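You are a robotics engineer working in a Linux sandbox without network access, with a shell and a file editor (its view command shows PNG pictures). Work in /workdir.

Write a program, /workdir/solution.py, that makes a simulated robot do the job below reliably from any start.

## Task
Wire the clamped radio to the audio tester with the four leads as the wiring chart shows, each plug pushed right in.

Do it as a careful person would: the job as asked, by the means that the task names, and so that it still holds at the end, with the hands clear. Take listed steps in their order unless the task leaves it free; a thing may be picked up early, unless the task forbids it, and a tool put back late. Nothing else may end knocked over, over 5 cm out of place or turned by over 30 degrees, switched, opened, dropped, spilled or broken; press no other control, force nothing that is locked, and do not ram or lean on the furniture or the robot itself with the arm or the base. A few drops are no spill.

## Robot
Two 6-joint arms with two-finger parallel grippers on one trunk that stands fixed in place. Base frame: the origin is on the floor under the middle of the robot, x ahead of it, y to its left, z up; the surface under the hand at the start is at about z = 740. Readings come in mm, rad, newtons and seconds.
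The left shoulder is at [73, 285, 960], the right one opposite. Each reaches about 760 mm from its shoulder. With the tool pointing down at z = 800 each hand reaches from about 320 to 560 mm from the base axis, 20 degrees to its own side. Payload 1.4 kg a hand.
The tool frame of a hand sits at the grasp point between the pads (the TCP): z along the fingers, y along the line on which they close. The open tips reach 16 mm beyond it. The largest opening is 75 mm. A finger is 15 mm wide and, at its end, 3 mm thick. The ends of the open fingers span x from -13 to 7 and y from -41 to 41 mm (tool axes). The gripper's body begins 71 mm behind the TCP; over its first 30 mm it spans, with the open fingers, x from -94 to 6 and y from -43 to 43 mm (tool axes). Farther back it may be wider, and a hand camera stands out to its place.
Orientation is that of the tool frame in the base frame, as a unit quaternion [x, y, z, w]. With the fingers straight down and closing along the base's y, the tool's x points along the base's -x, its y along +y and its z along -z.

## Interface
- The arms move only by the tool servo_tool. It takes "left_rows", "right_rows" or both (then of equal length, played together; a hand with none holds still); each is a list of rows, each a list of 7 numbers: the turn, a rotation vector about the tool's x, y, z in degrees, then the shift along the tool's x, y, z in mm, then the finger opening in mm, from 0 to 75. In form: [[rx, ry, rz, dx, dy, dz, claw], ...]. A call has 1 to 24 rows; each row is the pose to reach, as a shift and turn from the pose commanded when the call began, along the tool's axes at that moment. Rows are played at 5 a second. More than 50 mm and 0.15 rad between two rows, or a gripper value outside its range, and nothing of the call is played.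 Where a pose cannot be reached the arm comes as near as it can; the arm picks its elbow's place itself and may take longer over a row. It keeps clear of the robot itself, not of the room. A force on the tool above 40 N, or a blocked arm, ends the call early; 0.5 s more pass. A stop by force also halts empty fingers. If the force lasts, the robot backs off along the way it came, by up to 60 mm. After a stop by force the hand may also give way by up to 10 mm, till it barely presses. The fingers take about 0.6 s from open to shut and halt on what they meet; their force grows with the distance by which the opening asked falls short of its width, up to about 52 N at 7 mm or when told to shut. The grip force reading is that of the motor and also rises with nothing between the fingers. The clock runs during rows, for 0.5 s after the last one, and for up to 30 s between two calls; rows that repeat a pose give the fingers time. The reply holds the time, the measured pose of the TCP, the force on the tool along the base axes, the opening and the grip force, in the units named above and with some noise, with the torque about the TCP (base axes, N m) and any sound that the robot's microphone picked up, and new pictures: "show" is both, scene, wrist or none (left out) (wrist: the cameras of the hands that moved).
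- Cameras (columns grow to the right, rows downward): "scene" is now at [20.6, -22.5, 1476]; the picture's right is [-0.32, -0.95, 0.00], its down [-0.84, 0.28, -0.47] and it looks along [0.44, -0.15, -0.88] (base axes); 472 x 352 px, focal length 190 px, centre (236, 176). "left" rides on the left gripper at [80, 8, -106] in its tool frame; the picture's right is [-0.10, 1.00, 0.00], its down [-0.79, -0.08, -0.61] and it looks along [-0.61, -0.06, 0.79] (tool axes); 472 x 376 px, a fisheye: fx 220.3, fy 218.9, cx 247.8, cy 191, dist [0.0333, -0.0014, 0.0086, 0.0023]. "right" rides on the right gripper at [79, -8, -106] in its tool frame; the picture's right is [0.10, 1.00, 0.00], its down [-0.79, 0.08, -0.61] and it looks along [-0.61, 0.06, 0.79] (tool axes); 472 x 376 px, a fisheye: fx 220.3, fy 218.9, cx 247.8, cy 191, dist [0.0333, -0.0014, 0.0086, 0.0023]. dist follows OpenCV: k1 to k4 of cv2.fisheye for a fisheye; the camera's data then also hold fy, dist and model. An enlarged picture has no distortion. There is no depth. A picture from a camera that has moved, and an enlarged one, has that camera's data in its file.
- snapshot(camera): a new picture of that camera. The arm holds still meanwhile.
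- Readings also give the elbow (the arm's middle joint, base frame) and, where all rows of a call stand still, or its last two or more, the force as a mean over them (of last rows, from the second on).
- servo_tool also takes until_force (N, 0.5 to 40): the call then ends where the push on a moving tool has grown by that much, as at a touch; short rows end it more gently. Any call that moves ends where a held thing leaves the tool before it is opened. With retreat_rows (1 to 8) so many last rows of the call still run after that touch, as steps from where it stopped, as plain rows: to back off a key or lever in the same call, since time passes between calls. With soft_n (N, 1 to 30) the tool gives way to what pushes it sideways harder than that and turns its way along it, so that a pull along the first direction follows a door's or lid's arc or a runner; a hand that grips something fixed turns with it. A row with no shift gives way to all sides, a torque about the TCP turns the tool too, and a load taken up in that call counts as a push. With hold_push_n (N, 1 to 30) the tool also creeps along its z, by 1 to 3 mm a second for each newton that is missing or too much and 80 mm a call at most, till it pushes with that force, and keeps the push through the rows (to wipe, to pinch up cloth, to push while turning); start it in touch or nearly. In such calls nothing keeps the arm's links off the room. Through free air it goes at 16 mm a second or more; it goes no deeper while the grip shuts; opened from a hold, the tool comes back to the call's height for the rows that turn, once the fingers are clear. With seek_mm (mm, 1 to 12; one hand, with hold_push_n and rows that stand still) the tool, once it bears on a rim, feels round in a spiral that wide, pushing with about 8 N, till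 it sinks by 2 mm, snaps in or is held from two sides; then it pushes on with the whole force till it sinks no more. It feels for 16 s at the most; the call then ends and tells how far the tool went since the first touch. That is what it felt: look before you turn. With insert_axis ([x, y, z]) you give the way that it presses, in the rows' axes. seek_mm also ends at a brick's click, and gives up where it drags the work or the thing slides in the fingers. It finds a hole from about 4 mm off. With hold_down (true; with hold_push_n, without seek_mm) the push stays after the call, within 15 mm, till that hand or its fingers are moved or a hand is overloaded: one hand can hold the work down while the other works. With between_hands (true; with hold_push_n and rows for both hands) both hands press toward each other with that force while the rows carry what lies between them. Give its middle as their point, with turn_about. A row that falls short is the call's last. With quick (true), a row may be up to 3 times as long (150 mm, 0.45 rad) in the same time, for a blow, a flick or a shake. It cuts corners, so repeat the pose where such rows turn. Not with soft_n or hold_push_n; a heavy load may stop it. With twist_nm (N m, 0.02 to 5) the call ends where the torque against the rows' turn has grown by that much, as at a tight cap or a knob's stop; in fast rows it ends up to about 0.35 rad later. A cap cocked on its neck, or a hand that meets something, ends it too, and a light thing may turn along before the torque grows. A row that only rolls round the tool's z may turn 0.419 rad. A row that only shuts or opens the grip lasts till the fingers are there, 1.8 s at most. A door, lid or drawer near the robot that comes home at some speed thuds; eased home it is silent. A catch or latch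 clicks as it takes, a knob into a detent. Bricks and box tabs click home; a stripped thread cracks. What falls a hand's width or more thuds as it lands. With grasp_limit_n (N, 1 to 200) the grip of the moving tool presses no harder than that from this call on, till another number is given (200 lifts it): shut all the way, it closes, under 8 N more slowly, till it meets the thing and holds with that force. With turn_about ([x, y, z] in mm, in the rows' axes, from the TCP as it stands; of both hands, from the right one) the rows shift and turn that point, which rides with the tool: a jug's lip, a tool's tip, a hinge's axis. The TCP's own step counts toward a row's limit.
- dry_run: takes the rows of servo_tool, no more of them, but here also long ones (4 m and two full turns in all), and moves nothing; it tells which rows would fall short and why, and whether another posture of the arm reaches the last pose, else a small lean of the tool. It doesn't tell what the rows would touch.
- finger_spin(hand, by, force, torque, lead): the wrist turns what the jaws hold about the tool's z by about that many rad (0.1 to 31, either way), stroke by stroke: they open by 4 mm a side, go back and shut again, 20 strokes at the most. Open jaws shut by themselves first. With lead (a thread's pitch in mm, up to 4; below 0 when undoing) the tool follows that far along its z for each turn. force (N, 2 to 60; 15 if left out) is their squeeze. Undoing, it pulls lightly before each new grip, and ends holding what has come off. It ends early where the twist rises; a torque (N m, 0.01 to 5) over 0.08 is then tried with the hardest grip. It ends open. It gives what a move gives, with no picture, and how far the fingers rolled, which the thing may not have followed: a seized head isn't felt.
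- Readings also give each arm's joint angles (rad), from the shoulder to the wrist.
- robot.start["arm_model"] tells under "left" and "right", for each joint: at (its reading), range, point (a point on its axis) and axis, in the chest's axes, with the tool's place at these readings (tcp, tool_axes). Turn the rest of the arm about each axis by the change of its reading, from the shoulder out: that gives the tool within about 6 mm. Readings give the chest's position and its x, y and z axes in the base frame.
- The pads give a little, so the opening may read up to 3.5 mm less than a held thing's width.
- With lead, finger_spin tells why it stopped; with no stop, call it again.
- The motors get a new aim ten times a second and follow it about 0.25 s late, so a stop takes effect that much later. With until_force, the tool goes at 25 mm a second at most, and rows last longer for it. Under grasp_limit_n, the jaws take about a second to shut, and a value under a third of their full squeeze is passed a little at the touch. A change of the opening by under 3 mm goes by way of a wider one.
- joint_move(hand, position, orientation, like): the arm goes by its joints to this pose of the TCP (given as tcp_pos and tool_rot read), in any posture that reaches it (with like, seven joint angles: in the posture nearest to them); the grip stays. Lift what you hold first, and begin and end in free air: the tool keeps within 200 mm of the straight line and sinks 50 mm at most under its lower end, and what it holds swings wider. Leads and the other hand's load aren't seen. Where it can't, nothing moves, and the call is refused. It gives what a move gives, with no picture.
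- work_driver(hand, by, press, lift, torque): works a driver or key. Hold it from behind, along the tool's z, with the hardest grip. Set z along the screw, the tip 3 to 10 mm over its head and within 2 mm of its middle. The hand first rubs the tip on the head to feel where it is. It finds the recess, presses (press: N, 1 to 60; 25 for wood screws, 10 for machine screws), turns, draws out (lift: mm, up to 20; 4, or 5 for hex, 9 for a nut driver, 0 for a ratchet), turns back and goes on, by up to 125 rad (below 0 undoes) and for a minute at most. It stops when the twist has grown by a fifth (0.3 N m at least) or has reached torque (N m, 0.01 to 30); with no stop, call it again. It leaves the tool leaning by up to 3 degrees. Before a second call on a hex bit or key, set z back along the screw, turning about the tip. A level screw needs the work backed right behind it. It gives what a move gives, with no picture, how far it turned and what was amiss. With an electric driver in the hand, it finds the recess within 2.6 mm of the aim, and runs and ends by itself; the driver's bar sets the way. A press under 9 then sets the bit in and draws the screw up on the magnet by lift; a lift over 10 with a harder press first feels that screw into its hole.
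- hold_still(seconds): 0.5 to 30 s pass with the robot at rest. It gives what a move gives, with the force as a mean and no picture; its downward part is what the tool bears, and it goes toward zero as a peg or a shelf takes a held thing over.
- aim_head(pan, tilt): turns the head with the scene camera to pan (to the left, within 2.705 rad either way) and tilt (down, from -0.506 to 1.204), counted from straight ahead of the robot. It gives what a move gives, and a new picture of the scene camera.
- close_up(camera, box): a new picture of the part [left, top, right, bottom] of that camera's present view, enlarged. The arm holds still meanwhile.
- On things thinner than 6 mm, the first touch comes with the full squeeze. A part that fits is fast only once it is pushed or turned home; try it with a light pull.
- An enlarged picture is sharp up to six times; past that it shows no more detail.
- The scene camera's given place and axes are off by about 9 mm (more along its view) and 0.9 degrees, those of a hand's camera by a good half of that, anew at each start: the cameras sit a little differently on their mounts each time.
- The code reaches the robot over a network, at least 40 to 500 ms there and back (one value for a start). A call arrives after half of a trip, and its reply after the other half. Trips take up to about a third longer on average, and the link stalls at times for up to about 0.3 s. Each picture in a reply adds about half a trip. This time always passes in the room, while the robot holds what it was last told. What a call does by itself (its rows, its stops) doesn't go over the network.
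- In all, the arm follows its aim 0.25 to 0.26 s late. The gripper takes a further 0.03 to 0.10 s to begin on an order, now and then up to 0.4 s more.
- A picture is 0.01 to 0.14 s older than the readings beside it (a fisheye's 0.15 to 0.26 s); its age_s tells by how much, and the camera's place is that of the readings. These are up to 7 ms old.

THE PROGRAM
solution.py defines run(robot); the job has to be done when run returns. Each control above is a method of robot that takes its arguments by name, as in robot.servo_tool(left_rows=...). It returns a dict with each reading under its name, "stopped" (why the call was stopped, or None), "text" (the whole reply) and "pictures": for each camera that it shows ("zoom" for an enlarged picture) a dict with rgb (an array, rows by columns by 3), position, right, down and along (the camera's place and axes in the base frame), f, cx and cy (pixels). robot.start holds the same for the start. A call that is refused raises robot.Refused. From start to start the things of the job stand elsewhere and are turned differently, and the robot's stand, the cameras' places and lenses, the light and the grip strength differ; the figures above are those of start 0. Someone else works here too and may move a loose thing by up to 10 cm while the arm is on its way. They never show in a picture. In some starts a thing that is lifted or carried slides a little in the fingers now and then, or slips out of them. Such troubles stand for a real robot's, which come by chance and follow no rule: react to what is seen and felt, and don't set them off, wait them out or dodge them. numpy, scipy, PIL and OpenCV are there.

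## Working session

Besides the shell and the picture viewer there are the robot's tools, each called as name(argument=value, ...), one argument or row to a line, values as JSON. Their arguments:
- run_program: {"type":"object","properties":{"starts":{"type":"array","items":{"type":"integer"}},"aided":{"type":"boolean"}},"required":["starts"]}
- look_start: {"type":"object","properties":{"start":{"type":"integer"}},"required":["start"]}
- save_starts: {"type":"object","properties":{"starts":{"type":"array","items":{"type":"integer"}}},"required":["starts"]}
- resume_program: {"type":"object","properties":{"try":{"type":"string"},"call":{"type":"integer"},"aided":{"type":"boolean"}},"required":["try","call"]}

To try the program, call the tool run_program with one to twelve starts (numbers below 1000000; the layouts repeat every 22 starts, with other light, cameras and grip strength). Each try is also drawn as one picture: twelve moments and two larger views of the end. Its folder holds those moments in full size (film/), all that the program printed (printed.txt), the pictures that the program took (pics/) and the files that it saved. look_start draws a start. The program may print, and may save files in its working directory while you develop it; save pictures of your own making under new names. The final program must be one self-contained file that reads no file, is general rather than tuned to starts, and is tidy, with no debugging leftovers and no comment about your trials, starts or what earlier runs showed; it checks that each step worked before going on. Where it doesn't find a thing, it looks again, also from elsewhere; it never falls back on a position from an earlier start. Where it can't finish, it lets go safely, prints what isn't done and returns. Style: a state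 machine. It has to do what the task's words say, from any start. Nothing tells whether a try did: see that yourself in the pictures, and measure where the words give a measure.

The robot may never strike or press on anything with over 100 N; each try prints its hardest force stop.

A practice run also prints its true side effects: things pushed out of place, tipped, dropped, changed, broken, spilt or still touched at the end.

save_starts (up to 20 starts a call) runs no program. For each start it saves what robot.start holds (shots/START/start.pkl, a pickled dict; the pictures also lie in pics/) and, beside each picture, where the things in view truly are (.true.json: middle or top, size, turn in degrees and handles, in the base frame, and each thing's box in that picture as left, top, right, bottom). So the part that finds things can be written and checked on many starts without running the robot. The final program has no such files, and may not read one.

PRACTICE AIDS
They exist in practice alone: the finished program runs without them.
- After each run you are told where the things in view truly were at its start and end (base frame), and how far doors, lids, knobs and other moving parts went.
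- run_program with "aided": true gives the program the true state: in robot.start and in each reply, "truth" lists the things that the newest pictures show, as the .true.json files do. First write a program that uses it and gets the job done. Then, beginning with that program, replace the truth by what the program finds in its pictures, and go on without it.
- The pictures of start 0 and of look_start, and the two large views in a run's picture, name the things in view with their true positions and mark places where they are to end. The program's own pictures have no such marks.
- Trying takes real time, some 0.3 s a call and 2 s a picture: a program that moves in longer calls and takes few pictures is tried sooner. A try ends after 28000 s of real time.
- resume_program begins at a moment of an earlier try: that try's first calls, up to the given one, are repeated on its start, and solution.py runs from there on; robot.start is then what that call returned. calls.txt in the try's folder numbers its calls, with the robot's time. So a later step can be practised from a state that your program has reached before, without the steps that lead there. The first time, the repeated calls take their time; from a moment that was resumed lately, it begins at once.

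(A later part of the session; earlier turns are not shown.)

run_program(
  starts=[332,349,350,353,352,351,334,335,339,341,344,347],
  aided=true,
)

```text
start 332: the program ran to its end; ended at 760 s after 461 calls; force stops 0; side effects: none; picture: runs/034_start332/film.png
truly, at the start (base frame, mm): black lead middle [365.0, 266.0, 737.0]; black plug middle [538.0, 225.0, 747.0], turned -114.0 degrees; black plug middle [514.0, 170.0, 747.0], turned -113.0 degrees; red lead middle [284.0, -184.0, 743.0]; red plug middle [264.0, 69.0, 747.0], turned 4.0 degrees; red plug middle [303.0, -438.0, 747.0], turned -176.0 degrees; yellow lead middle [379.0, -231.0, 743.0]; yellow plug middle [336.0, -18.0, 747.0], turned 11.0 degrees; yellow plug middle [417.0, -444.0, 747.0], turned -176.0 degrees; white lead middle [398.0, -205.0, 744.0]; white plug middle [411.0, -33.0, 747.0], turned 0.0 degrees; white plug middle [361.0, -372.0, 747.0], turned 164.0 degrees
truly, at the end (base frame, mm): black lead middle [330.0, -155.0, 766.0]; black plug middle [447.0, 11.0, 786.0], turned -90.0 degrees; black plug middle [445.0, -323.0, 786.0], turned -90.0 degrees; red lead middle [328.0, -101.0, 759.0]; red plug middle [437.0, 53.0, 786.0], turned -90.0 degrees; red plug middle [436.0, -239.0, 785.0], turned -90.0 degrees; yellow lead middle [339.0, -168.0, 760.0]; yellow plug middle [439.0, -73.0, 786.0], turned -90.0 degrees; yellow plug middle [439.0, -281.0, 786.0], turned -90.0 degrees; white lead middle [358.0, -126.0, 766.0]; white plug middle [439.0, -31.0, 786.0], turned -89.0 degrees; white plug middle [439.0, -197.0, 786.0], turned -90.0 degrees

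start 349: the program ran to its end; ended at 476 s after 302 calls; force stops 0; side effects: none; picture: runs/034_start349/film.png
truly, at the start (base frame, mm): black lead middle [342.0, 251.0, 739.0]; black plug middle [511.0, 197.0, 747.0], turned -117.0 degrees; black plug middle [484.0, 144.0, 747.0], turned -117.0 degrees; red lead middle [467.0, -223.0, 743.0]; red plug middle [479.0, 31.0, 747.0], turned -3.0 degrees; red plug middle [455.0, -478.0, 747.0], turned 177.0 degrees; yellow lead middle [355.0, -125.0, 743.0]; yellow plug middle [320.0, 90.0, 747.0], turned 9.0 degrees; yellow plug middle [390.0, -339.0, 747.0], turned -171.0 degrees; white lead middle [402.0, -263.0, 743.0]; white plug middle [400.0, -91.0, 747.0], turned 1.0 degrees; white plug middle [403.0, -435.0, 747.0], turned -179.0 degrees; top tool cabinet drawer middle [607.0, 700.0, 872.0], slid to 0.0 (shut 0.0, open 375.0)
truly, at the end (base frame, mm): black lead middle [381.0, -155.0, 765.0]; black plug middle [497.0, 11.0, 786.0], turned -90.0 degrees; black plug middle [497.0, -323.0, 786.0], turned -91.0 degrees; red lead middle [382.0, -78.0, 757.0]; red plug middle [487.0, 53.0, 786.0], turned -90.0 degrees; red plug middle [486.0, -239.0, 785.0], turned -90.0 degrees; yellow lead middle [385.0, -171.0, 759.0]; yellow plug middle [489.0, -73.0, 785.0], turned -90.0 degrees; yellow plug middle [489.0, -281.0, 786.0], turned -90.0 degrees; white lead middle [406.0, -113.0, 762.0]; white plug middle [489.0, -31.0, 786.0], turned -90.0 degrees; white plug middle [489.0, -197.0, 785.0], turned -90.0 degrees
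truly, parts that move: top tool cabinet drawer slides from 0 (shut) to 375 (open) mm: 0 at the start, 0 to 0 on the way, 0 at the end

start 350: the program ran to its end; ended at 1090 s after 731 calls; force stops 2, the hardest at 55 N; side effects: none; picture: runs/034_start350/film.png
truly, at the start (base frame, mm): black lead middle [366.0, 297.0, 741.0]; black plug middle [535.0, 240.0, 747.0], turned -118.0 degrees; black plug middle [506.0, 187.0, 747.0], turned -118.0 degrees; red lead middle [422.0, -190.0, 744.0]; red plug middle [470.0, 56.0, 747.0], turned -5.0 degrees; red plug middle [381.0, -439.0, 747.0], turned 169.0 degrees; yellow lead middle [400.0, -134.0, 743.0]; yellow plug middle [380.0, 82.0, 747.0], turned 5.0 degrees; yellow plug middle [419.0, -350.0, 748.0], turned -175.0 degrees; white lead middle [438.0, -74.0, 743.0]; white plug middle [431.0, 95.0, 747.0], turned -5.0 degrees; white plug middle [449.0, -244.0, 747.0], turned 176.0 degrees
truly, at the end (base frame, mm): black lead middle [403.0, -141.0, 768.0]; black plug middle [496.0, 61.0, 786.0], turned -89.0 degrees; black plug middle [495.0, -273.0, 786.0], turned -90.0 degrees; red lead middle [436.0, -56.0, 764.0]; red plug middle [486.0, 102.0, 786.0], turned -89.0 degrees; red plug middle [486.0, -189.0, 786.0], turned -91.0 degrees; yellow lead middle [391.0, -110.0, 759.0]; yellow plug middle [489.0, -23.0, 786.0], turned -90.0 degrees; yellow plug middle [489.0, -231.0, 786.0], turned -90.0 degrees; white lead middle [408.0, -58.0, 762.0]; white plug middle [489.0, 19.0, 786.0], turned -90.0 degrees; white plug middle [489.0, -147.0, 786.0], turned -90.0 degrees
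BACK_OFF: the plug does not go in
GRASP: the fingers did not shut on the plug alone
CARRY: stopped in row 3 (left hand): the force on the tool passed its limit at 55 N (the readings are from after the stop); the commanded pose is now the measured one
CARRY: stopped in row 3 (left hand): the force on the tool passed its limit at 51 N (the readings are from after the stop); the commanded pose is now the measured one
BACK_OFF: the plug does not go in
BACK_OFF: the plug does not go in

start 353: the program ran to its end; ended at 708 s after 402 calls; force stops 0; side effects: none; picture: runs/034_start353/film.png
truly, at the start (base frame, mm): black lead middle [288.0, 316.0, 736.0]; black plug middle [457.0, 263.0, 747.0], turned -117.0 degrees; black plug middle [430.0, 210.0, 747.0], turned -117.0 degrees; red lead middle [314.0, -145.0, 743.0]; red plug middle [280.0, 108.0, 747.0], turned 8.0 degrees; red plug middle [348.0, -397.0, 747.0], turned -172.0 degrees; yellow lead middle [342.0, -91.0, 743.0]; yellow plug middle [327.0, 125.0, 747.0], turned 2.0 degrees; yellow plug middle [349.0, -307.0, 747.0], turned 176.0 degrees; white lead middle [405.0, -38.0, 743.0]; white plug middle [402.0, 134.0, 747.0], turned 1.0 degrees; white plug middle [407.0, -210.0, 747.0], turned -179.0 degrees; top tool cabinet drawer middle [557.0, 750.0, 872.0], slid to 0.0 (shut 0.0, open 375.0)
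truly, at the end (base frame, mm): black lead middle [335.0, -105.0, 769.0]; black plug middle [447.0, 61.0, 786.0], turned -90.0 degrees; black plug middle [447.0, -273.0, 786.0], turned -90.0 degrees; red lead middle [327.0, -50.0, 758.0]; red plug middle [437.0, 103.0, 786.0], turned -90.0 degrees; red plug middle [436.0, -189.0, 785.0], turned -90.0 degrees; yellow lead middle [336.0, -120.0, 760.0]; yellow plug middle [439.0, -23.0, 786.0], turned -90.0 degrees; yellow plug middle [439.0, -231.0, 786.0], turned -90.0 degrees; white lead middle [356.0, -60.0, 764.0]; white plug middle [439.0, 19.0, 785.0], turned -90.0 degrees; white plug middle [439.0, -147.0, 786.0], turned -90.0 degrees
truly, parts that move: top tool cabinet drawer slides from 0 (shut) to 375 (open) mm: 0 at the start, 0 to 0 on the way, 0 at the end

start 352: the program ran to its end; ended at 607 s after 371 calls; force stops 0; side effects: none; picture: runs/034_start352/film.png
truly, at the start (base frame, mm): black lead middle [378.0, 121.0, 742.0]; black plug middle [531.0, 155.0, 747.0], turned -63.0 degrees; black plug middle [558.0, 101.0, 747.0], turned -63.0 degrees; red lead middle [271.0, -294.0, 743.0]; red plug middle [245.0, -41.0, 747.0], turned 6.0 degrees; red plug middle [296.0, -548.0, 747.0], turned -175.0 degrees; yellow lead middle [312.0, -227.0, 743.0]; yellow plug middle [330.0, -17.0, 747.0], turned -20.0 degrees; yellow plug middle [317.0, -441.0, 747.0], turned 178.0 degrees; white lead middle [298.0, -240.0, 745.0]; white plug middle [364.0, -83.0, 747.0], turned -12.0 degrees; white plug middle [256.0, -405.0, 747.0], turned 179.0 degrees
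truly, at the end (base frame, mm): black lead middle [328.0, -204.0, 764.0]; black plug middle [447.0, -39.0, 786.0], turned -90.0 degrees; black plug middle [447.0, -373.0, 786.0], turned -90.0 degrees; red lead middle [340.0, -166.0, 767.0]; red plug middle [436.0, 3.0, 785.0], turned -90.0 degrees; red plug middle [436.0, -289.0, 787.0], turned -90.0 degrees; yellow lead middle [338.0, -214.0, 760.0]; yellow plug middle [439.0, -123.0, 786.0], turned -90.0 degrees; yellow plug middle [439.0, -331.0, 786.0], turned -90.0 degrees; white lead middle [355.0, -161.0, 766.0]; white plug middle [439.0, -81.0, 786.0], turned -90.0 degrees; white plug middle [439.0, -247.0, 785.0], turned -90.0 degrees
GRASP: the fingers do not get down to the plug

start 351: the program ran to its end; ended at 558 s after 361 calls; force stops 0; side effects: none; picture: runs/034_start351/film.png
truly, at the start (base frame, mm): black lead middle [463.0, 184.0, 742.0]; black plug middle [638.0, 151.0, 747.0], turned -110.0 degrees; black plug middle [617.0, 95.0, 747.0], turned -110.0 degrees; red lead middle [338.0, -186.0, 743.0]; red plug middle [334.0, 68.0, 747.0], turned 1.0 degrees; red plug middle [341.0, -441.0, 747.0], turned -179.0 degrees; yellow lead middle [381.0, -212.0, 743.0]; yellow plug middle [366.0, 4.0, 747.0], turned 4.0 degrees; yellow plug middle [395.0, -429.0, 747.0], turned -176.0 degrees; white lead middle [460.0, -259.0, 743.0]; white plug middle [447.0, -88.0, 747.0], turned 4.0 degrees; white plug middle [473.0, -431.0, 747.0], turned -176.0 degrees
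truly, at the end (base frame, mm): black lead middle [382.0, -207.0, 766.0]; black plug middle [497.0, -39.0, 786.0], turned -90.0 degrees; black plug middle [497.0, -373.0, 786.0], turned -90.0 degrees; red lead middle [374.0, -141.0, 758.0]; red plug middle [487.0, 3.0, 786.0], turned -90.0 degrees; red plug middle [487.0, -289.0, 785.0], turned -90.0 degrees; yellow lead middle [386.0, -219.0, 760.0]; yellow plug middle [489.0, -123.0, 786.0], turned -90.0 degrees; yellow plug middle [489.0, -331.0, 786.0], turned -90.0 degrees; white lead middle [405.0, -161.0, 765.0]; white plug middle [489.0, -81.0, 785.0], turned -90.0 degrees; white plug middle [489.0, -247.0, 786.0], turned -90.0 degrees

start 334: the program ran to its end; ended at 629 s after 360 calls; force stops 0; side effects: none; picture: runs/034_start334/film.png
truly, at the start (base frame, mm): black lead middle [526.0, 100.0, 742.0]; black plug middle [671.0, 143.0, 747.0], turned -55.0 degrees; black plug middle [706.0, 94.0, 747.0], turned -55.0 degrees; red lead middle [302.0, -268.0, 743.0]; red plug middle [292.0, -14.0, 747.0], turned 3.0 degrees; red plug middle [314.0, -523.0, 747.0], turned -177.0 degrees; yellow lead middle [327.0, -158.0, 743.0]; yellow plug middle [333.0, 59.0, 747.0], turned -2.0 degrees; yellow plug middle [321.0, -375.0, 747.0], turned 177.0 degrees; white lead middle [413.0, -260.0, 743.0]; white plug middle [420.0, -88.0, 747.0], turned -2.0 degrees; white plug middle [406.0, -432.0, 747.0], turned 178.0 degrees; top tool cabinet drawer middle [557.0, 650.0, 872.0], slid to 0.0 (shut 0.0, open 375.0); second tool cabinet drawer middle [557.0, 650.0, 779.0], slid to 0.0 (shut 0.0, open 375.0)
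truly, at the end (base frame, mm): black lead middle [350.0, -231.0, 772.0]; black plug middle [447.0, -373.0, 786.0], turned -90.0 degrees; red lead middle [348.0, -162.0, 756.0]; red plug middle [437.0, 3.0, 786.0], turned -90.0 degrees; red plug middle [436.0, -289.0, 785.0], turned -90.0 degrees; yellow lead middle [337.0, -215.0, 759.0]; yellow plug middle [439.0, -123.0, 786.0], turned -90.0 degrees; yellow plug middle [439.0, -331.0, 786.0], turned -90.0 degrees; white lead middle [355.0, -161.0, 767.0]; white plug middle [439.0, -81.0, 786.0], turned -90.0 degrees; white plug middle [439.0, -247.0, 786.0], turned -90.0 degrees
truly, parts that move: top tool cabinet drawer slides from 0 (shut) to 375 (open) mm: 0 at the start, 0 to 0 on the way, 0 at the end; second tool cabinet drawer slides from 0 (shut) to 375 (open) mm: 0 at the start, 0 to 0 on the way, 0 at the end
TUG: no cable is between the fingers

start 335: the program ran to its end; ended at 581 s after 345 calls; force stops 0; side effects: none; picture: runs/034_start335/film.png
truly, at the start (base frame, mm): black lead middle [353.0, 54.0, 742.0]; black plug middle [524.0, 105.0, 747.0], turned -83.0 degrees; black plug middle [531.0, 45.0, 747.0], turned -83.0 degrees; red lead middle [380.0, -304.0, 743.0]; red plug middle [354.0, -51.0, 747.0], turned 6.0 degrees; red plug middle [409.0, -557.0, 747.0], turned -174.0 degrees; yellow lead middle [448.0, -211.0, 743.0]; yellow plug middle [432.0, 6.0, 747.0], turned 4.0 degrees; yellow plug middle [467.0, -427.0, 747.0], turned -173.0 degrees; white lead middle [410.0, -255.0, 743.0]; white plug middle [403.0, -84.0, 747.0], turned 0.0 degrees; white plug middle [441.0, -424.0, 747.0], turned -164.0 degrees; top tool cabinet drawer middle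 [607.0, 600.0, 872.0], slid to 0.0 (shut 0.0, open 375.0); second tool cabinet drawer middle [607.0, 600.0, 779.0], slid to 0.0 (shut 0.0, open 375.0)
truly, at the end (base frame, mm): black lead middle [378.0, -258.0, 763.0]; black plug middle [497.0, -89.0, 786.0], turned -90.0 degrees; black plug middle [497.0, -423.0, 786.0], turned -90.0 degrees; red lead middle [401.0, -212.0, 757.0]; red plug middle [487.0, -47.0, 786.0], turned -90.0 degrees; red plug middle [486.0, -339.0, 785.0], turned -90.0 degrees; yellow lead middle [389.0, -261.0, 760.0]; yellow plug middle [489.0, -173.0, 786.0], turned -90.0 degrees; yellow plug middle [489.0, -381.0, 786.0], turned -90.0 degrees; white lead middle [404.0, -211.0, 768.0]; white plug middle [489.0, -131.0, 786.0], turned -90.0 degrees; white plug middle [489.0, -297.0, 786.0], turned -90.0 degrees
truly, parts that move: top tool cabinet drawer slides from 0 (shut) to 375 (open) mm: 0 at the start, 0 to 0 on the way, 0 at the end; second tool cabinet drawer slides from 0 (shut) to 375 (open) mm: 0 at the start, 0 to 0 on the way, 0 at the end

start 339: the program ran to its end; ended at 829 s after 509 calls; force stops 2, the hardest at 44 N; side effects: none; picture: runs/034_start339/film.png
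truly, at the start (base frame, mm): black lead middle [338.0, 168.0, 742.0]; black plug middle [489.0, 263.0, 747.0], turned -68.0 degrees; black plug middle [512.0, 207.0, 747.0], turned -68.0 degrees; red lead middle [273.0, -181.0, 743.0]; red plug middle [291.0, 73.0, 747.0], turned -4.0 degrees; red plug middle [256.0, -435.0, 747.0], turned 176.0 degrees; yellow lead middle [361.0, -219.0, 743.0]; yellow plug middle [350.0, -3.0, 747.0], turned 3.0 degrees; yellow plug middle [371.0, -436.0, 747.0], turned -177.0 degrees; white lead middle [412.0, -75.0, 743.0]; white plug middle [426.0, 96.0, 747.0], turned -5.0 degrees; white plug middle [397.0, -246.0, 747.0], turned 175.0 degrees; top tool cabinet drawer middle [557.0, 750.0, 872.0], slid to 0.0 (shut 0.0, open 375.0)
truly, at the end (base frame, mm): black lead middle [326.0, -106.0, 770.0]; black plug middle [447.0, 61.0, 786.0], turned -90.0 degrees; black plug middle [447.0, -273.0, 786.0], turned 129.0 degrees; red lead middle [325.0, -41.0, 757.0]; red plug middle [437.0, 103.0, 786.0], turned -90.0 degrees; red plug middle [437.0, -189.0, 785.0], turned -90.0 degrees; yellow lead middle [335.0, -124.0, 761.0]; yellow plug middle [439.0, -23.0, 786.0], turned -90.0 degrees; yellow plug middle [439.0, -231.0, 786.0], turned -90.0 degrees; white lead middle [358.0, -65.0, 766.0]; white plug middle [438.0, 19.0, 786.0], turned -89.0 degrees; white plug middle [439.0, -147.0, 786.0], turned -90.0 degrees
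truly, parts that move: top tool cabinet drawer slides from 0 (shut) to 375 (open) mm: 0 at the start, 0 to 0 on the way, 0 at the end
GRASP: stopped in row 2 (right hand): the force on the tool passed its limit at 40 N (the readings are from after the stop); the commanded pose is now the measured one
CARRY: stopped in row 4 (right hand): the force on the tool passed its limit at 44 N (the readings are from after the stop); the commanded pose is now the measured one

start 341: the program ran to its end; ended at 730 s after 447 calls; force stops 0; side effects: none; picture: runs/034_start341/film.png
truly, at the start (base frame, mm): black lead middle [562.0, 55.0, 742.0]; black plug middle [732.0, 41.0, 747.0], turned -93.0 degrees; red lead middle [355.0, -281.0, 743.0]; red plug middle [309.0, -30.0, 747.0], turned 10.0 degrees; red plug middle [400.0, -532.0, 747.0], turned -170.0 degrees; yellow lead middle [454.0, -290.0, 743.0]; yellow plug middle [464.0, -74.0, 747.0], turned -3.0 degrees; yellow plug middle [444.0, -507.0, 747.0], turned 177.0 degrees; white lead middle [418.0, -264.0, 743.0]; white plug middle [425.0, -92.0, 747.0], turned -2.0 degrees; white plug middle [411.0, -436.0, 747.0], turned 178.0 degrees
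truly, at the end (base frame, mm): black lead middle [386.0, -250.0, 770.0]; black plug middle [497.0, -89.0, 786.0], turned -90.0 degrees; black plug middle [497.0, -423.0, 786.0], turned -90.0 degrees; red lead middle [381.0, -213.0, 758.0]; red plug middle [486.0, -47.0, 785.0], turned -90.0 degrees; red plug middle [486.0, -339.0, 785.0], turned -90.0 degrees; yellow lead middle [388.0, -268.0, 759.0]; yellow plug middle [489.0, -173.0, 786.0], turned -90.0 degrees; yellow plug middle [489.0, -381.0, 786.0], turned -90.0 degrees; white lead middle [405.0, -210.0, 767.0]; white plug middle [489.0, -131.0, 786.0], turned -90.0 degrees; white plug middle [489.0, -297.0, 786.0], turned -90.0 degrees
GRASP: the fingers do not get down to the plug

start 344: the program ran to its end; ended at 861 s after 419 calls; force stops 0; side effects: none; picture: runs/034_start344/film.png
truly, at the start (base frame, mm): black lead middle [537.0, 188.0, 742.0]; black plug middle [681.0, 160.0, 747.0], turned -83.0 degrees; red lead middle [290.0, -167.0, 743.0]; red plug middle [271.0, 86.0, 747.0], turned 4.0 degrees; red plug middle [308.0, -419.0, 747.0], turned -175.0 degrees; yellow lead middle [319.0, -56.0, 743.0]; yellow plug middle [364.0, 155.0, 747.0], turned -13.0 degrees; yellow plug middle [268.0, -265.0, 747.0], turned 169.0 degrees; white lead middle [416.0, -22.0, 743.0]; white plug middle [414.0, 150.0, 747.0], turned 1.0 degrees; white plug middle [418.0, -194.0, 747.0], turned -179.0 degrees; wiring chart middle [703.0, -184.0, 913.0], turned -96.0 degrees; top tool cabinet drawer middle [557.0, 750.0, 872.0], slid to 0.0 (shut 0.0, open 375.0)
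truly, at the end (base frame, mm): black lead middle [351.0, -98.0, 774.0]; black plug middle [447.0, 61.0, 786.0], turned -90.0 degrees; black plug middle [447.0, -273.0, 786.0], turned -90.0 degrees; red lead middle [339.0, -60.0, 760.0]; red plug middle [436.0, 103.0, 785.0], turned -91.0 degrees; red plug middle [436.0, -189.0, 785.0], turned -90.0 degrees; yellow lead middle [336.0, -117.0, 760.0]; yellow plug middle [439.0, -23.0, 786.0], turned -90.0 degrees; yellow plug middle [439.0, -231.0, 786.0], turned -90.0 degrees; white lead middle [355.0, -61.0, 765.0]; white plug middle [439.0, 19.0, 785.0], turned -90.0 degrees; white plug middle [439.0, -147.0, 786.0], turned -90.0 degrees
truly, parts that move: top tool cabinet drawer slides from 0 (shut) to 375 (open) mm: 0 at the start, 0 to 0 on the way, 0 at the end
GRASP: the fingers do not get down to the plug

start 347: the program ran to its end; ended at 590 s after 365 calls; force stops 0; side effects: none; picture: runs/034_start347/film.png
truly, at the start (base frame, mm): black lead middle [440.0, 272.0, 732.0]; black plug middle [604.0, 206.0, 747.0], turned -122.0 degrees; black plug middle [572.0, 155.0, 747.0], turned -122.0 degrees; red lead middle [379.0, -131.0, 743.0]; red plug middle [388.0, 122.0, 747.0], turned 0.0 degrees; red plug middle [374.0, -385.0, 747.0], turned 177.0 degrees; yellow lead middle [380.0, -103.0, 743.0]; yellow plug middle [343.0, 110.0, 747.0], turned 9.0 degrees; yellow plug middle [416.0, -316.0, 747.0], turned -171.0 degrees; white lead middle [363.0, -212.0, 744.0]; white plug middle [396.0, -44.0, 748.0], turned -14.0 degrees; white plug middle [339.0, -382.0, 747.0], turned 171.0 degrees; top tool cabinet drawer middle [557.0, 700.0, 872.0], slid to 0.0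 (shut 0.0, open 375.0); wiring chart middle [722.0, -73.0, 913.0], turned -85.0 degrees; second tool cabinet drawer middle [557.0, 700.0, 779.0], slid to 0.0 (shut 0.0, open 375.0)
truly, at the end (base frame, mm): black lead middle [359.0, -160.0, 772.0]; black plug middle [447.0, -323.0, 786.0], turned -90.0 degrees; black plug middle [447.0, 11.0, 786.0], turned -89.0 degrees; red lead middle [337.0, -119.0, 757.0]; red plug middle [437.0, 53.0, 785.0], turned -90.0 degrees; red plug middle [436.0, -239.0, 785.0], turned -89.0 degrees; yellow lead middle [350.0, -150.0, 758.0]; yellow plug middle [439.0, -73.0, 786.0], turned -90.0 degrees; yellow plug middle [439.0, -281.0, 786.0], turned -90.0 degrees; white lead middle [357.0, -112.0, 762.0]; white plug middle [439.0, -31.0, 786.0], turned -90.0 degrees; white plug middle [439.0, -197.0, 786.0], turned -90.0 degrees
truly, parts that move: top tool cabinet drawer slides from 0 (shut) to 375 (open) mm: 0 at the start, 0 to 0 on the way, 0 at the end; second tool cabinet drawer slides from 0 (shut) to 375 (open) mm: 0 at the start, 0 to 0 on the way, 0 at the end
```

```bash
cd /workdir; python3 dev/t_jam.py 034 | cut -c1-150 | grep -v "RELEASE$" ; python3 dev/t_jam.py 034 | grep "black.*RELEASE$"; python3 dev/t_pitch.py 034 | head -4; bash dev/brief.sh 034_start350 | cut -c1-200;  bash dev/brief.sh 034_start339 | cut -c1-200
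```

```text
red 24 first 22 second 2 third 0 none 0
yellow 24 first 19 second 5 third 0 none 0
white 27 first 20 second 4 third 0 none 3
black 33 first 15 second 6 third 1 none 9
true nose-down -2 3 first 1 later 1 none 1
true nose-down -1 6 first 3 later 0 none 3
true nose-down 0 10 first 9 later 0 none 1
true nose-down 1 3 first 2 later 0 none 0
true nose-down 2 2 first 0 later 0 none 2
true nose-down 3 3 first 0 later 3 none 0
true nose-down 4 1 first 0 later 1 none 0
true nose-down 5 4 first 0 later 2 none 1
true nose-down 8 1 first 0 later 0 none 1
034_start332 black right tester 30 0 13/0.1/5 | 22/0.9/6 B11 25/-2.1/3 25/0.8/3 B11 31/-6.8/2 B12 30/4.3/3 BACK_OFF
034_start332 black right tester 30 0 10/1.1/2 | 28/-0.1/1 30/-0.7/3 30/1.4/2 B12 32/-6.2/1 B11 29/3.8/4 BACK_OFF
034_start339 black right tester 20 -14 10/1.0/2 | 27/-0.0/1 B11 28/-3.0/-1 B11 29/2.0/3 B12 28/-6.1/-1 B12 29/5.1/3 BACK_OFF
034_start339 black right tester 20 -14 12/0.5/8 | B10 13/2.9/10 B11 20/-1.8/5 B11 19/3.8/5 B11 12/-3.3/1 B11 17/7.4/9 BACK_OFF
034_start350 white right tester 20 0 1/0.6/-2 | 1/1.8/-1 BACK_OFF
034_start350 white right tester 20 0 1/0.5/-2 | 2/2.3/0 BACK_OFF
034_start350 white right tester 20 0 -0/0.8/-2 | -1/2.5/0 BACK_OFF
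034_start350 black left radio 35 7 12/0.7/-1 | 28/-0.2/-1 28/-0.5/1 28/1.0/2 28/-0.3/3 28/1.5/-1 BACK_OFF
034_start350 black left radio 30 0 12/0.0/-1 | 28/-0.5/-1 27/-0.2/0 28/1.1/1 28/-0.4/3 28/1.2/-1 BACK_OFF
034_start350 black left radio 35 0 10/0.4/-2 | 25/1.0/-2 25/0.5/-1 27/0.6/-1 28/0.2/3 27/1.8/0 BACK_OFF
034_start350 black left radio 35 0 13/0.3/0 | 29/0.3/0 28/0.4/0 29/0.6/1 29/-0.1/3 29/1.0/-1 BACK_OFF
034_start350 black left radio 35 0 13/-0.4/-1 | 28/-0.3/-1 28/-0.5/0 29/0.7/2 29/-0.3/3 28/0.9/-1 BACK_OFF
034_start332 black right tester 30 0 14/0.3/1 | 32/-0.5/1 33/-1.2/3 33/0.1/2 * B12 34/-6.6/1 35/-2.8/3 RELEASE
034_start339 black left radio 35 0 12/0.8/5 | 19/1.5/5 * 32/-0.9/2 32/-0.9/2 RELEASE
034_start339 black right tester 20 -7 11/0.6/3 | 20/2.0/4 * B11 32/-4.0/1 32/-1.3/2 RELEASE
034_start341 black right tester 35 0 10/0.9/3 | 18/2.2/4 * 30/-0.0/2 31/0.9/2 RELEASE
034_start349 black left radio 35 0 12/0.5/5 | 15/2.8/7 * 32/-0.9/2 32/-0.9/2 RELEASE
034_start350 black left radio 35 0 11/0.4/5 | 18/1.5/6 29/-0.9/3 29/0.2/1 * 30/-0.8/3 30/-0.6/3 RELEASE
034_start350 black right tester 35 0 12/0.5/3 | 20/1.7/4 * 30/0.4/2 30/0.8/1 RELEASE
034_start351 black right tester 30 0 10/0.8/4 | 17/2.5/4 * 30/0.0/2 30/-0.5/1 RELEASE
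034_start353 black left radio 35 7 10/-0.1/-2 | 26/-0.1/-1 26/0.2/-1 * 30/0.6/0 29/0.1/-1 RELEASE
white 25 pitch err mean -2.3 sd 1.0  tip z err mean 0.8 sd 0.8 miss 0
yellow 24 pitch err mean -2.3 sd 1.4  tip z err mean 0.8 sd 0.8 miss 1
red 24 pitch err mean -1.9 sd 1.7  tip z err mean 1.1 sd 0.6 miss 2
black 29 pitch err mean 0.1 sd 2.1  tip z err mean -0.1 sd 0.9 miss 1
== 034_start350
20.7 [7] white right -> tester lean 20 roll 0 at [ 439.8 -237.5] -96 |~bbb h.....E.P.< h......E.P.< h......E.P.< !!back_off the plug does not go in
124.1 [37] yellow right -> tester lean 25 roll 0 at [ 406.8 -345.5] -84 |bbb h...E.P*.. OK
181.4 [48] yellow right -> radio lean 35 roll 0 at [373.8  92.5] 90 |bbb h.....E.< h....E.P.*.~. OK
264.0 [68] red right -> tester lean 25 roll 0 at [ 367.8 -437. ] -102 |bbb h....E.P*.. OK
322.5 [80] red left -> radio lean 25 roll 0 at [432.3  55. ] 42 |bbbbb h......E.P*.. OK
387.4 [97] white right -> radio lean 35 roll 0 at [426.3  88. ] 72 |b~BBBB shut 2.7 13.8 !!grasp the fingers did not shut on the plug alone
424.6 [103] white left -> radio lean 30 roll 0 at [424.8  91. ] 72 |~~b [note]~~~b~~~b~~~b~~~b h......E.P*.. OK
523.9 [119] white right -> tester lean 25 roll 0 at [ 330.3 -206. ] -48 |bbb h....E.P*.. OK
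575.7 [131] black left -> radio lean 35 roll 7 at [523.8 257.5] -30 |bbb h...E.P....~.< [stop] !!carry stopped in row 3 (left hand): the force on the to
650.0 [145] black left -> radio lean 30 roll 0 at [366.3  71.5] 0 |~bbbb h...E.P.~.~...< [stop] !!carry stopped in row 3 (left hand): the force on the to
727.1 [160] black left -> radio lean 35 roll 0 at [390.3 107.5] -48 |~b~bb h...E.P..~...< !!back_off the plug does not go in
802.8 [174] black left -> radio lean 35 roll 0 at [493.8 200.5] -6 |bbbb h..~.E.< h~.......E.< h.......E.P.....< !!back_off the plug does not go in
918.8 [207] black left -> radio lean 35 roll 0 at [376.8  25. ] -18 |~bbb h...E.P.....< h......E.P..~.*.. OK
1026.0 [234] black right -> tester lean 35 roll 0 at [379.8 112. ] 36 |b replanned (array([35.,  0.]), False) bbbbb h...E.P.*.. OK r1.0 y1.0 w1.0 w1.0 b1.0 r1.0 y1.0 b1.0
1088.1 END seated 8 rounds 21 calls 731 pics 318 real 2256 cpu 251
== 034_start339
~~~
30.5 [9] white right -> tester lean 25 roll 0 at [ 390.1 -240. ] -90 |bbb h....E.P*~.. OK
93.2 [21] tug white right [387.8  28. ] by [-12.2 -68.9] | shut 3.5 0.6
132.4 [23] white left -> radio lean 30 roll 0 at [387.1  42. ] 42 |b replanned (array([35.,  0.]), False) ~b~bb~b h~....~~~.~.E~.P.*.~~~. OK
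240.4 [41] yellow right -> radio lean 30 roll 0 at [346.6   4.5] 90 |bbbbb shut 17.0 6.5 [stop] !!grasp stopped in row 2 (right hand): the force on the t
284.1 [47] yellow right -> radio lean 35 roll -7 at [355.6   9. ] 90 |bbb h.....E.P*.. OK
347.8 [60] yellow right -> tester lean 25 roll 0 at [ 337.6 -355.5] -72 |bbb h...E.P*.. OK
404.8 [71] red right -> radio lean 35 roll 0 at [289.6  84. ] 84 |bbb h.....~..E.< h....E.P.*.. OK
490.6 [93] red right -> tester lean 25 roll 0 at [ 244.6 -315. ] -90 |bbb h......E.P*.. OK
551.5 [107] black left -> radio lean 35 roll 0 at [484.6 268.5] 24 |b~bb h....E.P.*.. OK
617.9 [120] black left -> tester RELAY lean 25 roll -7 spot [ 286.6 -250.5] -74 at [505.6 211.5] 24 |bbb laid
662.3 [124] black right -> tester lean 20 roll -14 at [ 283.6 -192. ] -84 |bbbb shut 16.8 8.3 h~...E.P. [stop]. [stop]. [stop]. [stop].<~ h...E.P [stop]. [stop]. [stop]. [stop]. [stop].< [stop] !!carr
771.1 [149] black right -> tester lean 20 roll -7 at [ 334.6 -277.5] -36 |bbb h...E.P.* [stop].. OK r1.0 b1.0 y1.0 w1.0 y1.0 r1.0 b1.0 w1.0
826.7 END seated 8 rounds 15 calls 509 pics 218 real 1628 cpu 204
```

```bash
cd /workdir; awk '$1>=575 && $1<=730' runs/034_start350/log.txt | cut -c1-190; awk '$1>=985 && $1<=1026' runs/034_start350/log.txt | cut -c1-150
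```

```text
 575.7 [131] JOB black left -> radio cost 41.6 lean 35 roll 7 at [523.8 257.5] -30 true 535 240 747 yaw -28 tilt 90
 589.6   [132] bench  q 0.79 0.84 at [523.1 244.1 734.1] -29 rel [ -0.5 -16.3 -79.4  -5.3   2.6   0.5]  true 535 240 747 yaw -28 tilt 90
 592.6   [133] bench  q 0.96 0.99 at [525.5 244.7 735.6] -29 rel [  0.5   0.6 -17.4  -3.8   2.6   0.1]  true 535 240 747 yaw -28 tilt 90
 594.4   [134] bench  q 0.94 0.99 at [524.6 246.6 736.6] -29 rel [-2.   0.4  0.1 -3.4  3.1  0.8]  true 535 240 747 yaw -28 tilt 90
 596.5   shut 14.8 6.3
 600.0   gap 14.1
 602.0   [135] hand  q 0.72 0.65 at [373.5  74.9 818.1] -0 rel [-2.  -0.4  1.3  7.   3.   0.2] [-0.1  1.3] true 385 67 817 yaw -1 tilt 67
 603.8   [136] miss [-37.8   3.1  18.3] tilt [-1.  -0.8 -0.2] true 427 65 799 yaw 0 tilt 93
 606.4   [137] miss [-17.7  -1.8   3.9] tilt [ 0.3 -0.5 -0.2] true 450 60 787 yaw -1 tilt 93
 608.1   [138] miss [-3.3  0.9  2.2] tilt [-0.  -0.8  0. ] true 463 62 786 yaw 0 tilt 92
 608.1 ENTER
 611.3   [139] miss [11.9 -0.1  0.5] tilt [ 0.3  0.7 -0.8] true 478 62 785 yaw -1 tilt 91
 611.3 PUSH
 615.1   [140] miss [27.8  0.1  1.1] tilt [-0.  -0.2 -0.1] true 494 61 786 yaw 0 tilt 91
 619.3   [141] miss [27.9  0.1  2.5] tilt [-0.4 -0.5 -0.1] true 494 61 786 yaw 0 tilt 89
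 623.5   [142] miss [27.7 -0.   1.6] tilt [ 1.1  1.  -0.2] true 494 61 787 yaw 0 tilt 88
 627.9   [143] miss [28.  -0.2  3.1] tilt [ 0.2 -0.3 -0.3] true 494 61 787 yaw 0 tilt 87
 634.1   sway
 634.1   [144] miss [27.7  0.3 -0.2] tilt [ 0.3  1.5 -0.2] true 494 61 786 yaw 0 tilt 91
 634.1 BACK_OFF
 637.4   stopped in row 3 (left hand): the force on the tool passed its limit at 55 
 637.4 !! carry Interrupted stopped in row 3 (left hand): the force on the tool passed its limit at 55 N (the readings are from after the stop); the commanded pose is now the measured one
 637.4 RECOVER
 642.6   stopped in row 10 (left hand): the force on the tool changed by as much as 
 650.0 [145] JOB black left -> radio cost 46.9 lean 30 roll 0 at [366.3  71.5] 0 true 384 61 747 yaw 1 tilt 90
 665.4   sway
 665.4   [146] bench  q 0.76 0.86 at [370.2  71.7 736.2] -0 rel [ -0.2   3.3 -75.9  -0.1   3.1  -0.3]  true 384 61 747 yaw 1 tilt 90
 668.1   [147] bench  q 0.89 0.97 at [375.2  70.6 737.3] 1 rel [  7.3  -3.7 -14.9  -1.    3.4   1.3]  true 384 61 747 yaw 1 tilt 90
 669.8   [148] bench  q 0.95 0.97 at [374.9  69.7 738.4] 1 rel [-1.8  2.6 -2.9  0.8  4.2 -0.1]  true 384 61 747 yaw 1 tilt 90
 671.2   [149] bench  q 0.93 1.00 at [372.5  69.6 738.6] 1 rel [-3.6  2.5 -1.6  0.7  3.8 -0.2]  true 384 61 747 yaw 1 tilt 90
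 673.4   shut 14.2 14.2
 676.2   gap 13.7
 677.5   [150] hand  q 0.75 0.70 at [380.9  74.1 825.6] 0 rel [-2.1 -0.1  0.4  0.   3.8  0.1] [1.4 2. ] true 392 65 824 yaw 0 tilt 70
 679.1   [151] miss [-39.4   3.9  10.7] tilt [-1.1 -0.6 -0.2] true 427 65 791 yaw -1 tilt 92
 681.7   [152] miss [-14.4  -4.    5.1] tilt [-0.  -0.8 -0.3] true 453 57 787 yaw -1 tilt 92
 683.4   [153] miss [-5.3  0.6  2.8] tilt [ 0.2 -0.4 -0.1] true 462 62 787 yaw 0 tilt 92
 683.4 ENTER
 686.6   [154] miss [12.1  0.3  1.3] tilt [ 0.4  0.  -0.4] true 479 61 786 yaw 0 tilt 91
 686.6 PUSH
 690.4   [155] miss [27.7  0.   1.3] tilt [ 0.4 -0.5 -0.1] true 495 61 786 yaw 0 tilt 91
 696.6   sway
 696.6   [156] miss [27.4  0.5  0.9] tilt [-0.2 -0.2  0. ] true 494 61 786 yaw 0 tilt 90
 702.7   sway
 702.7   [157] miss [27.5  0.5  1.2] tilt [0.4 1.1 0. ] true 494 61 787 yaw 0 tilt 89
 707.2   [158] miss [27.8  0.2  3.2] tilt [ 0.7 -0.4 -0.1] true 494 61 787 yaw 0 tilt 87
 711.6   [159] miss [27.6  0.5 -0.4] tilt [-0.7  1.2 -0. ] true 494 61 786 yaw 0 tilt 91
 711.6 BACK_OFF
 715.1   stopped in row 3 (left hand): the force on the tool passed its limit at 51 
 715.1 !! carry Interrupted stopped in row 3 (left hand): the force on the tool passed its limit at 51 N (the readings are from after the stop); the commanded pose is now the measured one
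 715.1 RECOVER
 720.1   stopped in row 10 (left hand): the force on the tool changed by as much as 
 727.1 [160] JOB black left -> radio cost 46.7 lean 35 roll 0 at [390.3 107.5] -48 true 404 89 747 yaw -47 tilt 90
 985.6   [223] miss [-16.4  -3.5  12.2] tilt [-0.2 -0.5 -0.4] true 450 58 794 yaw -1 tilt 87
 987.5   [224] miss [-4.5 -0.4 10.4] tilt [-0.4 -0.3 -0.2] true 461 61 792 yaw 0 tilt 87
 988.9   [225] miss [-3.7 -0.1 11.1] tilt [-0.7 -1.   0.2] true 462 61 793 yaw 0 tilt 87
 990.2   [226] miss [-5.9  1.   6.7] tilt [ 0.  -0.5 -0.1] true 460 62 789 yaw 0 tilt 86
 991.7   [227] miss [-5.4 -0.4  6.1] tilt [-0.2 -0.3 -0.1] true 460 61 789 yaw 0 tilt 86
 991.7 ENTER
 994.8   [228] miss [11.1  0.1  5.4] tilt [ 0.8  0.4 -0.5] true 476 61 789 yaw 0 tilt 85
 994.8 PUSH
 998.6   [229] miss [18.2 -0.3  4.9] tilt [ 1.5  1.5 -0.9] true 484 61 789 yaw -1 tilt 84
1002.8   [230] miss [29.4 -0.1  4. ] tilt [ 0.8 -0.9  0.4] true 495 61 787 yaw 0 tilt 87
1008.8   sway
1008.8   [231] miss [29.4 -0.1  2.8] tilt [ 0.1  0.2 -0.2] true 495 61 786 yaw 0 tilt 89
1013.3   heard snap
1013.3   [232] miss [29.6  0.1  4.1] tilt [ 1.  -0.8  0. ] true 496 61 787 yaw 0 tilt 87
1017.6   [233] miss [30.5 -0.1  3.4] tilt [ 0.  -0.6 -0.3] true 496 61 787 yaw 0 tilt 87
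1017.6 RELEASE
1026.0 [234] JOB black right -> tester cost 52.0 lean 35 roll 0 at [379.8 112. ] 36 true 394 106 747 yaw 35 tilt 90
```

```bash
cd /workdir; bash dev/brief.sh 034_start332 | tail -3 | cut -c1-220; grep -n "JOB black right -> tester" runs/034_start332/log.txt | head -1; awk '/JOB black right -> tester/{f=1} f' runs/034_start332/log.txt | grep -v presence | cut -c1-140 | sed -n 6,70p; awk '$1>=662 && $1<=772' runs/034_start339/log.txt | cut -c1-160
```

```text
571.8 [95] black left -> tester RELAY lean 35 roll 0 spot [ 377.8 -137.1] 0 at [498.3 175.4] -24 |b~~~b~~~b laid
629.3 [99] black right -> tester lean 30 roll 0 at [ 391.8 -127.6] -18 |bbb h...E.P. [stop].. [stop]. [stop].< h...E.P... [stop]. [stop].< h...E.P...* [stop].. OK r1.0 r1.0 b1.0 b1.0 y1.0 y1.0 w1.0 w1.0
758.4 END seated 8 rounds 12 calls 461 pics 197 real 1520 cpu 180
185: 629.3 [99] JOB black right -> tester cost 51.1 lean 30 roll 0 at [ 391.8 -127.6] -18 true 403 -132 748 yaw -21 tilt 82
 653.2   gap 14.0
 655.5   [103] hand  q 0.56 0.64 at [ 330.5 -323.8  827.7] -1 rel [-4.9  0.6  1.2 -0.   1.  -0. ] [-6.7  2.4] true 335 -323 830 yaw -5 tilt 
 657.2   [104] miss [-27.9  -1.2   4.7] tilt [ 2.3  0.7 -2.7] true 381 -323 793 yaw -2 tilt 85
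 659.5   [105] miss [-16.3   0.9   1.7] tilt [ 0.4 -0.1 -0.5] true 393 -322 790 yaw 0 tilt 85
 661.1   [106] miss [-6.3  1.8  1.3] tilt [ 0.3 -0.2  0.1] true 403 -322 790 yaw 1 tilt 85
 661.1 ENTER
 664.5   [107] miss [13.2  0.6  0.3] tilt [-0.3  0.1 -0.1] true 423 -323 789 yaw 0 tilt 85
 664.5 PUSH
 668.8   [108] miss [21.7  0.7 -0.9] tilt [0.  0.9 0. ] true 431 -323 789 yaw 0 tilt 84
 672.2   stopped in row 11 (right hand): the arm was blocked; the commanded pose is 
 672.2   [109] miss [25.1  0.5  0.4] tilt [ 0.3 -2.1 -0.1] true 435 -323 787 yaw 0 tilt 87
 676.6   [110] miss [25.2  1.  -2.4] tilt [-0.1  0.8 -0.2] true 435 -323 787 yaw 0 tilt 87
 680.0   stopped in row 11 (right hand): the arm was blocked; the commanded pose is 
 680.0   [111] miss [31.   0.9  3.8] tilt [ 0.3 -6.8  0.2] true 440 -323 787 yaw 1 tilt 88
 683.5   stopped in row 12 (right hand): the arm was blocked; the commanded pose is 
 683.5   [112] miss [30.1  0.5 -4.6] tilt [-0.6  4.3 -0.1] true 440 -323 787 yaw 0 tilt 87
 683.5 BACK_OFF
 687.2   [113] hand  q 0.57 0.72 at [ 328.1 -322.5  821.6] 1 rel [-7.3  0.6  1.6  0.   0.6  0.1] [-9.1  2.8] true 335 -321 823 yaw -4 tilt 6
 689.1   [114] miss [-30.9  -4.1   1.2] tilt [ 2.   1.  -2.9] true 380 -326 789 yaw -3 tilt 88
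 691.3   [115] miss [-16.4  -0.2   2.8] tilt [-0.2 -0.2  0.2] true 395 -324 790 yaw 1 tilt 89
 692.9   [116] miss [-6.1 -0.1  3.5] tilt [-0.2 -0.1 -0.2] true 406 -324 792 yaw 0 tilt 89
 692.9 ENTER
 696.3   [117] miss [10.2  0.6 -1.5] tilt [-0.1  1.1  0.1] true 422 -323 788 yaw 0 tilt 88
 696.3 PUSH
 700.5   [118] miss [27.5  0.8 -1.8] tilt [-0.1 -0.1 -0.1] true 439 -323 787 yaw 0 tilt 89
 705.0   [119] miss [30.4  0.5 -0.8] tilt [ 0.5 -0.7 -0.2] true 442 -323 787 yaw 0 tilt 87
 709.5   [120] miss [29.9  0.5 -1.9] tilt [ 0.3  1.4 -0.5] true 441 -323 787 yaw 0 tilt 88
 712.9   stopped in row 12 (right hand): the arm was blocked (hand on something outs
 712.9   [121] miss [32.1  0.6  3.9] tilt [ 0.9 -6.2  0.2] true 443 -323 787 yaw 1 tilt 89
 716.2   stopped in row 11 (right hand): the arm was blocked (hand on something outs
 716.2   [122] miss [28.9  0.4 -1.5] tilt [ 0.1  3.8 -0.7] true 442 -323 787 yaw 0 tilt 86
 716.2 BACK_OFF
 719.7   [123] hand  q 0.68 0.79 at [ 332.3 -323.5  818. ] 0 rel [-4.8  0.5 -0.7  0.   0.9  0.1] [-6.6  0.5] true 338 -322 820 yaw -3 tilt 6
 721.6   [124] miss [-33.3  -1.8  -1.2] tilt [ 2.2  1.3 -3.1] true 377 -323 788 yaw -2 tilt 88
 723.9   [125] miss [-15.7   0.4   0.4] tilt [ 0.4 -0.1 -0.2] true 395 -324 788 yaw 1 tilt 89
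 725.5   [126] miss [-6.   2.  -0.6] tilt [-0.2 -0.1  0.4] true 405 -323 788 yaw 1 tilt 89
 725.5 ENTER
 728.9   [127] miss [13.9  0.4 -1.9] tilt [-0.2  0.3 -0. ] true 424 -323 787 yaw 0 tilt 89
 728.9 PUSH
 733.2   [128] miss [31.7  0.2 -2. ] tilt [-0.1 -0.5 -0.1] true 442 -323 786 yaw 0 tilt 89
 737.6   [129] miss [33.4  0.7 -0.7] tilt [ 0.5 -1.2 -0.4] true 444 -323 787 yaw 0 tilt 87
 742.0   [130] miss [32.7  0.4 -1.7] tilt [ 0.3  0.1 -0.5] true 443 -323 787 yaw 0 tilt 88
 745.5   heard snap
 745.5   stopped in row 12 (right hand): the arm was blocked (hand on something outs
 745.5   [131] miss [34.2  0.3  4. ] tilt [ 0.5 -6.6  0.1] true 445 -323 787 yaw 1 tilt 89
 749.8   [132] miss [34.8  0.2  1.6] tilt [-0.1 -2.8 -0.5] true 445 -323 787 yaw 0 tilt 87
 749.8 RELEASE
 758.4 INSPECT
 758.4 FINISH
 758.4 END seated 8 rounds 12 calls 461 pics 197 real 1520 cpu 180
 662.3 [124] JOB black right -> tester cost 52.0 lean 20 roll -14 at [ 283.6 -192. ] -84 true 294 -210 747 yaw -82 tilt 90
 675.9   [125] bench  q 0.69 0.73 at [ 292.2 -195.9  741.2] -82 rel [  6.    4.2 -69.4  -0.7  -1.7   2. ]  true 294 -210 747 yaw -82 tilt 90
 678.9   [126] bench  q 0.79 0.81 at [ 290.3 -196.   743.2] -81 rel [ -0.7  -2.  -17.1   1.3  -1.2   1.6]  true 294 -210 747 yaw -82 tilt 90
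 681.0   [127] bench  q 0.88 0.88 at [ 289.2 -194.3  743.4] -80 rel [-2.8 -1.  -3.   2.3 -0.8  0.2]  true 294 -210 747 yaw -82 tilt 90
 682.3   [128] bench  q 0.85 0.87 at [ 289.4 -193.7  743.5] -80 rel [-2.5 -1.  -2.9  2.3 -0.3  0.3]  true 294 -210 747 yaw -82 tilt 90
 684.4   shut 16.8 8.3
 687.5   gap 14.0
 690.2   [129] hand  q 0.73 0.68 at [ 333.2 -268.   824.3] -0 rel [ -2.3   0.3   0.4 -14.   -0.4   0. ] [0.2 3.5] true 341 -270 823 yaw -1 tilt 70
 694.0   sway
 694.0   [130] miss [-31.2   3.7  -1.9] tilt [-0.2  2.4 -1.4] true 382 -270 785 yaw -1 tilt 86
 696.7   [131] miss [-11.7   0.2   5.6] tilt [ 0.4 -0.   0.1] true 402 -273 792 yaw 0 tilt 89
 698.5   [132] miss [-5.6 -0.3  2.4] tilt [ 0.2 -0.1  0.1] true 409 -274 790 yaw 0 tilt 89
 698.5 ENTER
 701.9   [133] miss [ 9.7  0.  -0.6] tilt [0.1 1.  0.1] true 424 -273 787 yaw 0 tilt 88
 701.9 PUSH
 706.3   [134] miss [27.1  0.5 -0.4] tilt [ 0.1 -0.   0. ] true 441 -273 786 yaw 0 tilt 89
 709.8   stopped in row 11 (right hand): the arm was blocked; the commanded pose is 
 709.8   [135] miss [28.2  0.1  1. ] tilt [ 0.3 -3.  -0.1] true 442 -273 786 yaw 0 tilt 91
 713.3   stopped in row 11 (right hand): the arm was blocked; the commanded pose is 
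 713.3   [136] miss [28.6  0.5 -1. ] tilt [-0.2  2.  -0. ] true 443 -273 787 yaw 0 tilt 87
 716.9   stopped in row 12 (right hand): the arm was blocked; the commanded pose is 
 716.9   [137] miss [28.1  0.8  3.8] tilt [ 0.4 -6.1 -0.1] true 443 -273 785 yaw 0 tilt 91
 720.6   stopped in row 12 (right hand): the arm was blocked; the commanded pose is 
 720.6   [138] miss [28.6  0.6 -3.1] tilt [ 0.2  5.1 -0.3] true 443 -273 787 yaw 0 tilt 87
 720.6 BACK_OFF
 726.5   sway
 726.5   [139] hand  q 0.46 0.52 at [ 295.7 -273.3  828.4] -1 rel [ -2.7  -0.3  -1.5 -14.   -0.3  -0. ] [-0.2  1.5] true 305 -276 827 yaw 0 tilt 56
 728.4   [140] miss [-30.9   0.2   1.6] tilt [-0.2  3.1 -1.4] true 383 -273 791 yaw -1 tilt 80
 730.7   [141] miss [-15.3   1.    3.5] tilt [ 0.   0.2 -0. ] true 399 -272 791 yaw 1 tilt 83
 732.5   [142] miss [-7.2 -0.7  3.2] tilt [-0.1 -0.1 -0.3] true 407 -274 790 yaw 0 tilt 83
 732.5 ENTER
 736.1   [143] miss [12.5 -0.1  2.5] tilt [ 0.3  0.5 -0.2] true 426 -273 790 yaw 1 tilt 82
 736.1 PUSH
 739.4   stopped in row 10 (right hand): the arm was blocked; the commanded pose is 
 739.4   [144] miss [13.3  0.1  2.1] tilt [0.2 2.9 0. ] true 428 -273 791 yaw 1 tilt 80
 742.8   stopped in row 11 (right hand): the arm was blocked; the commanded pose is 
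 742.8   [145] miss [20.1  0.5  2.5] tilt [ 0.2 -1.8 -0. ] true 434 -273 788 yaw 1 tilt 85
 746.3   stopped in row 11 (right hand): the arm was blocked; the commanded pose is 
 746.3   [146] miss [19.4 -0.1 -2. ] tilt [ 0.   3.8 -0.1] true 434 -273 788 yaw 1 tilt 85
 749.8   stopped in row 11 (right hand): the arm was blocked; the commanded pose is 
 749.8   [147] miss [12.5  0.4  2. ] tilt [ 0.6 -3.3  0. ] true 428 -273 787 yaw 1 tilt 89
 753.3   stopped in row 11 (right hand): the arm was blocked; the commanded pose is 
 753.3   [148] miss [16.6  0.3 -2.2] tilt [-0.1  7.4 -0.1] true 432 -273 790 yaw 1 tilt 81
 753.3 BACK_OFF
 757.1   stopped in row 4 (right hand): the force on the tool passed its limit at 44
 757.1 !! carry Interrupted stopped in row 4 (right hand): the force on the tool passed its limit at 44 N (the readings are from after the stop); the commanded 
 757.1 RECOVER
 761.3   stopped in row 5 (right hand): the force on the tool changed by as much as 
 762.5   stopped in row 2 (right hand): the force on the tool changed by as much as 
 763.7   stopped in row 2 (right hand): the force on the tool changed by as much as 
 765.0   stopped in row 3 (right hand): the force on the tool changed by as much as 
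 771.1 [149] JOB black right -> tester cost 53.3 lean 20 roll -7 at [ 334.6 -277.5] -36 true 353 -289 747 yaw 45 tilt 90
```

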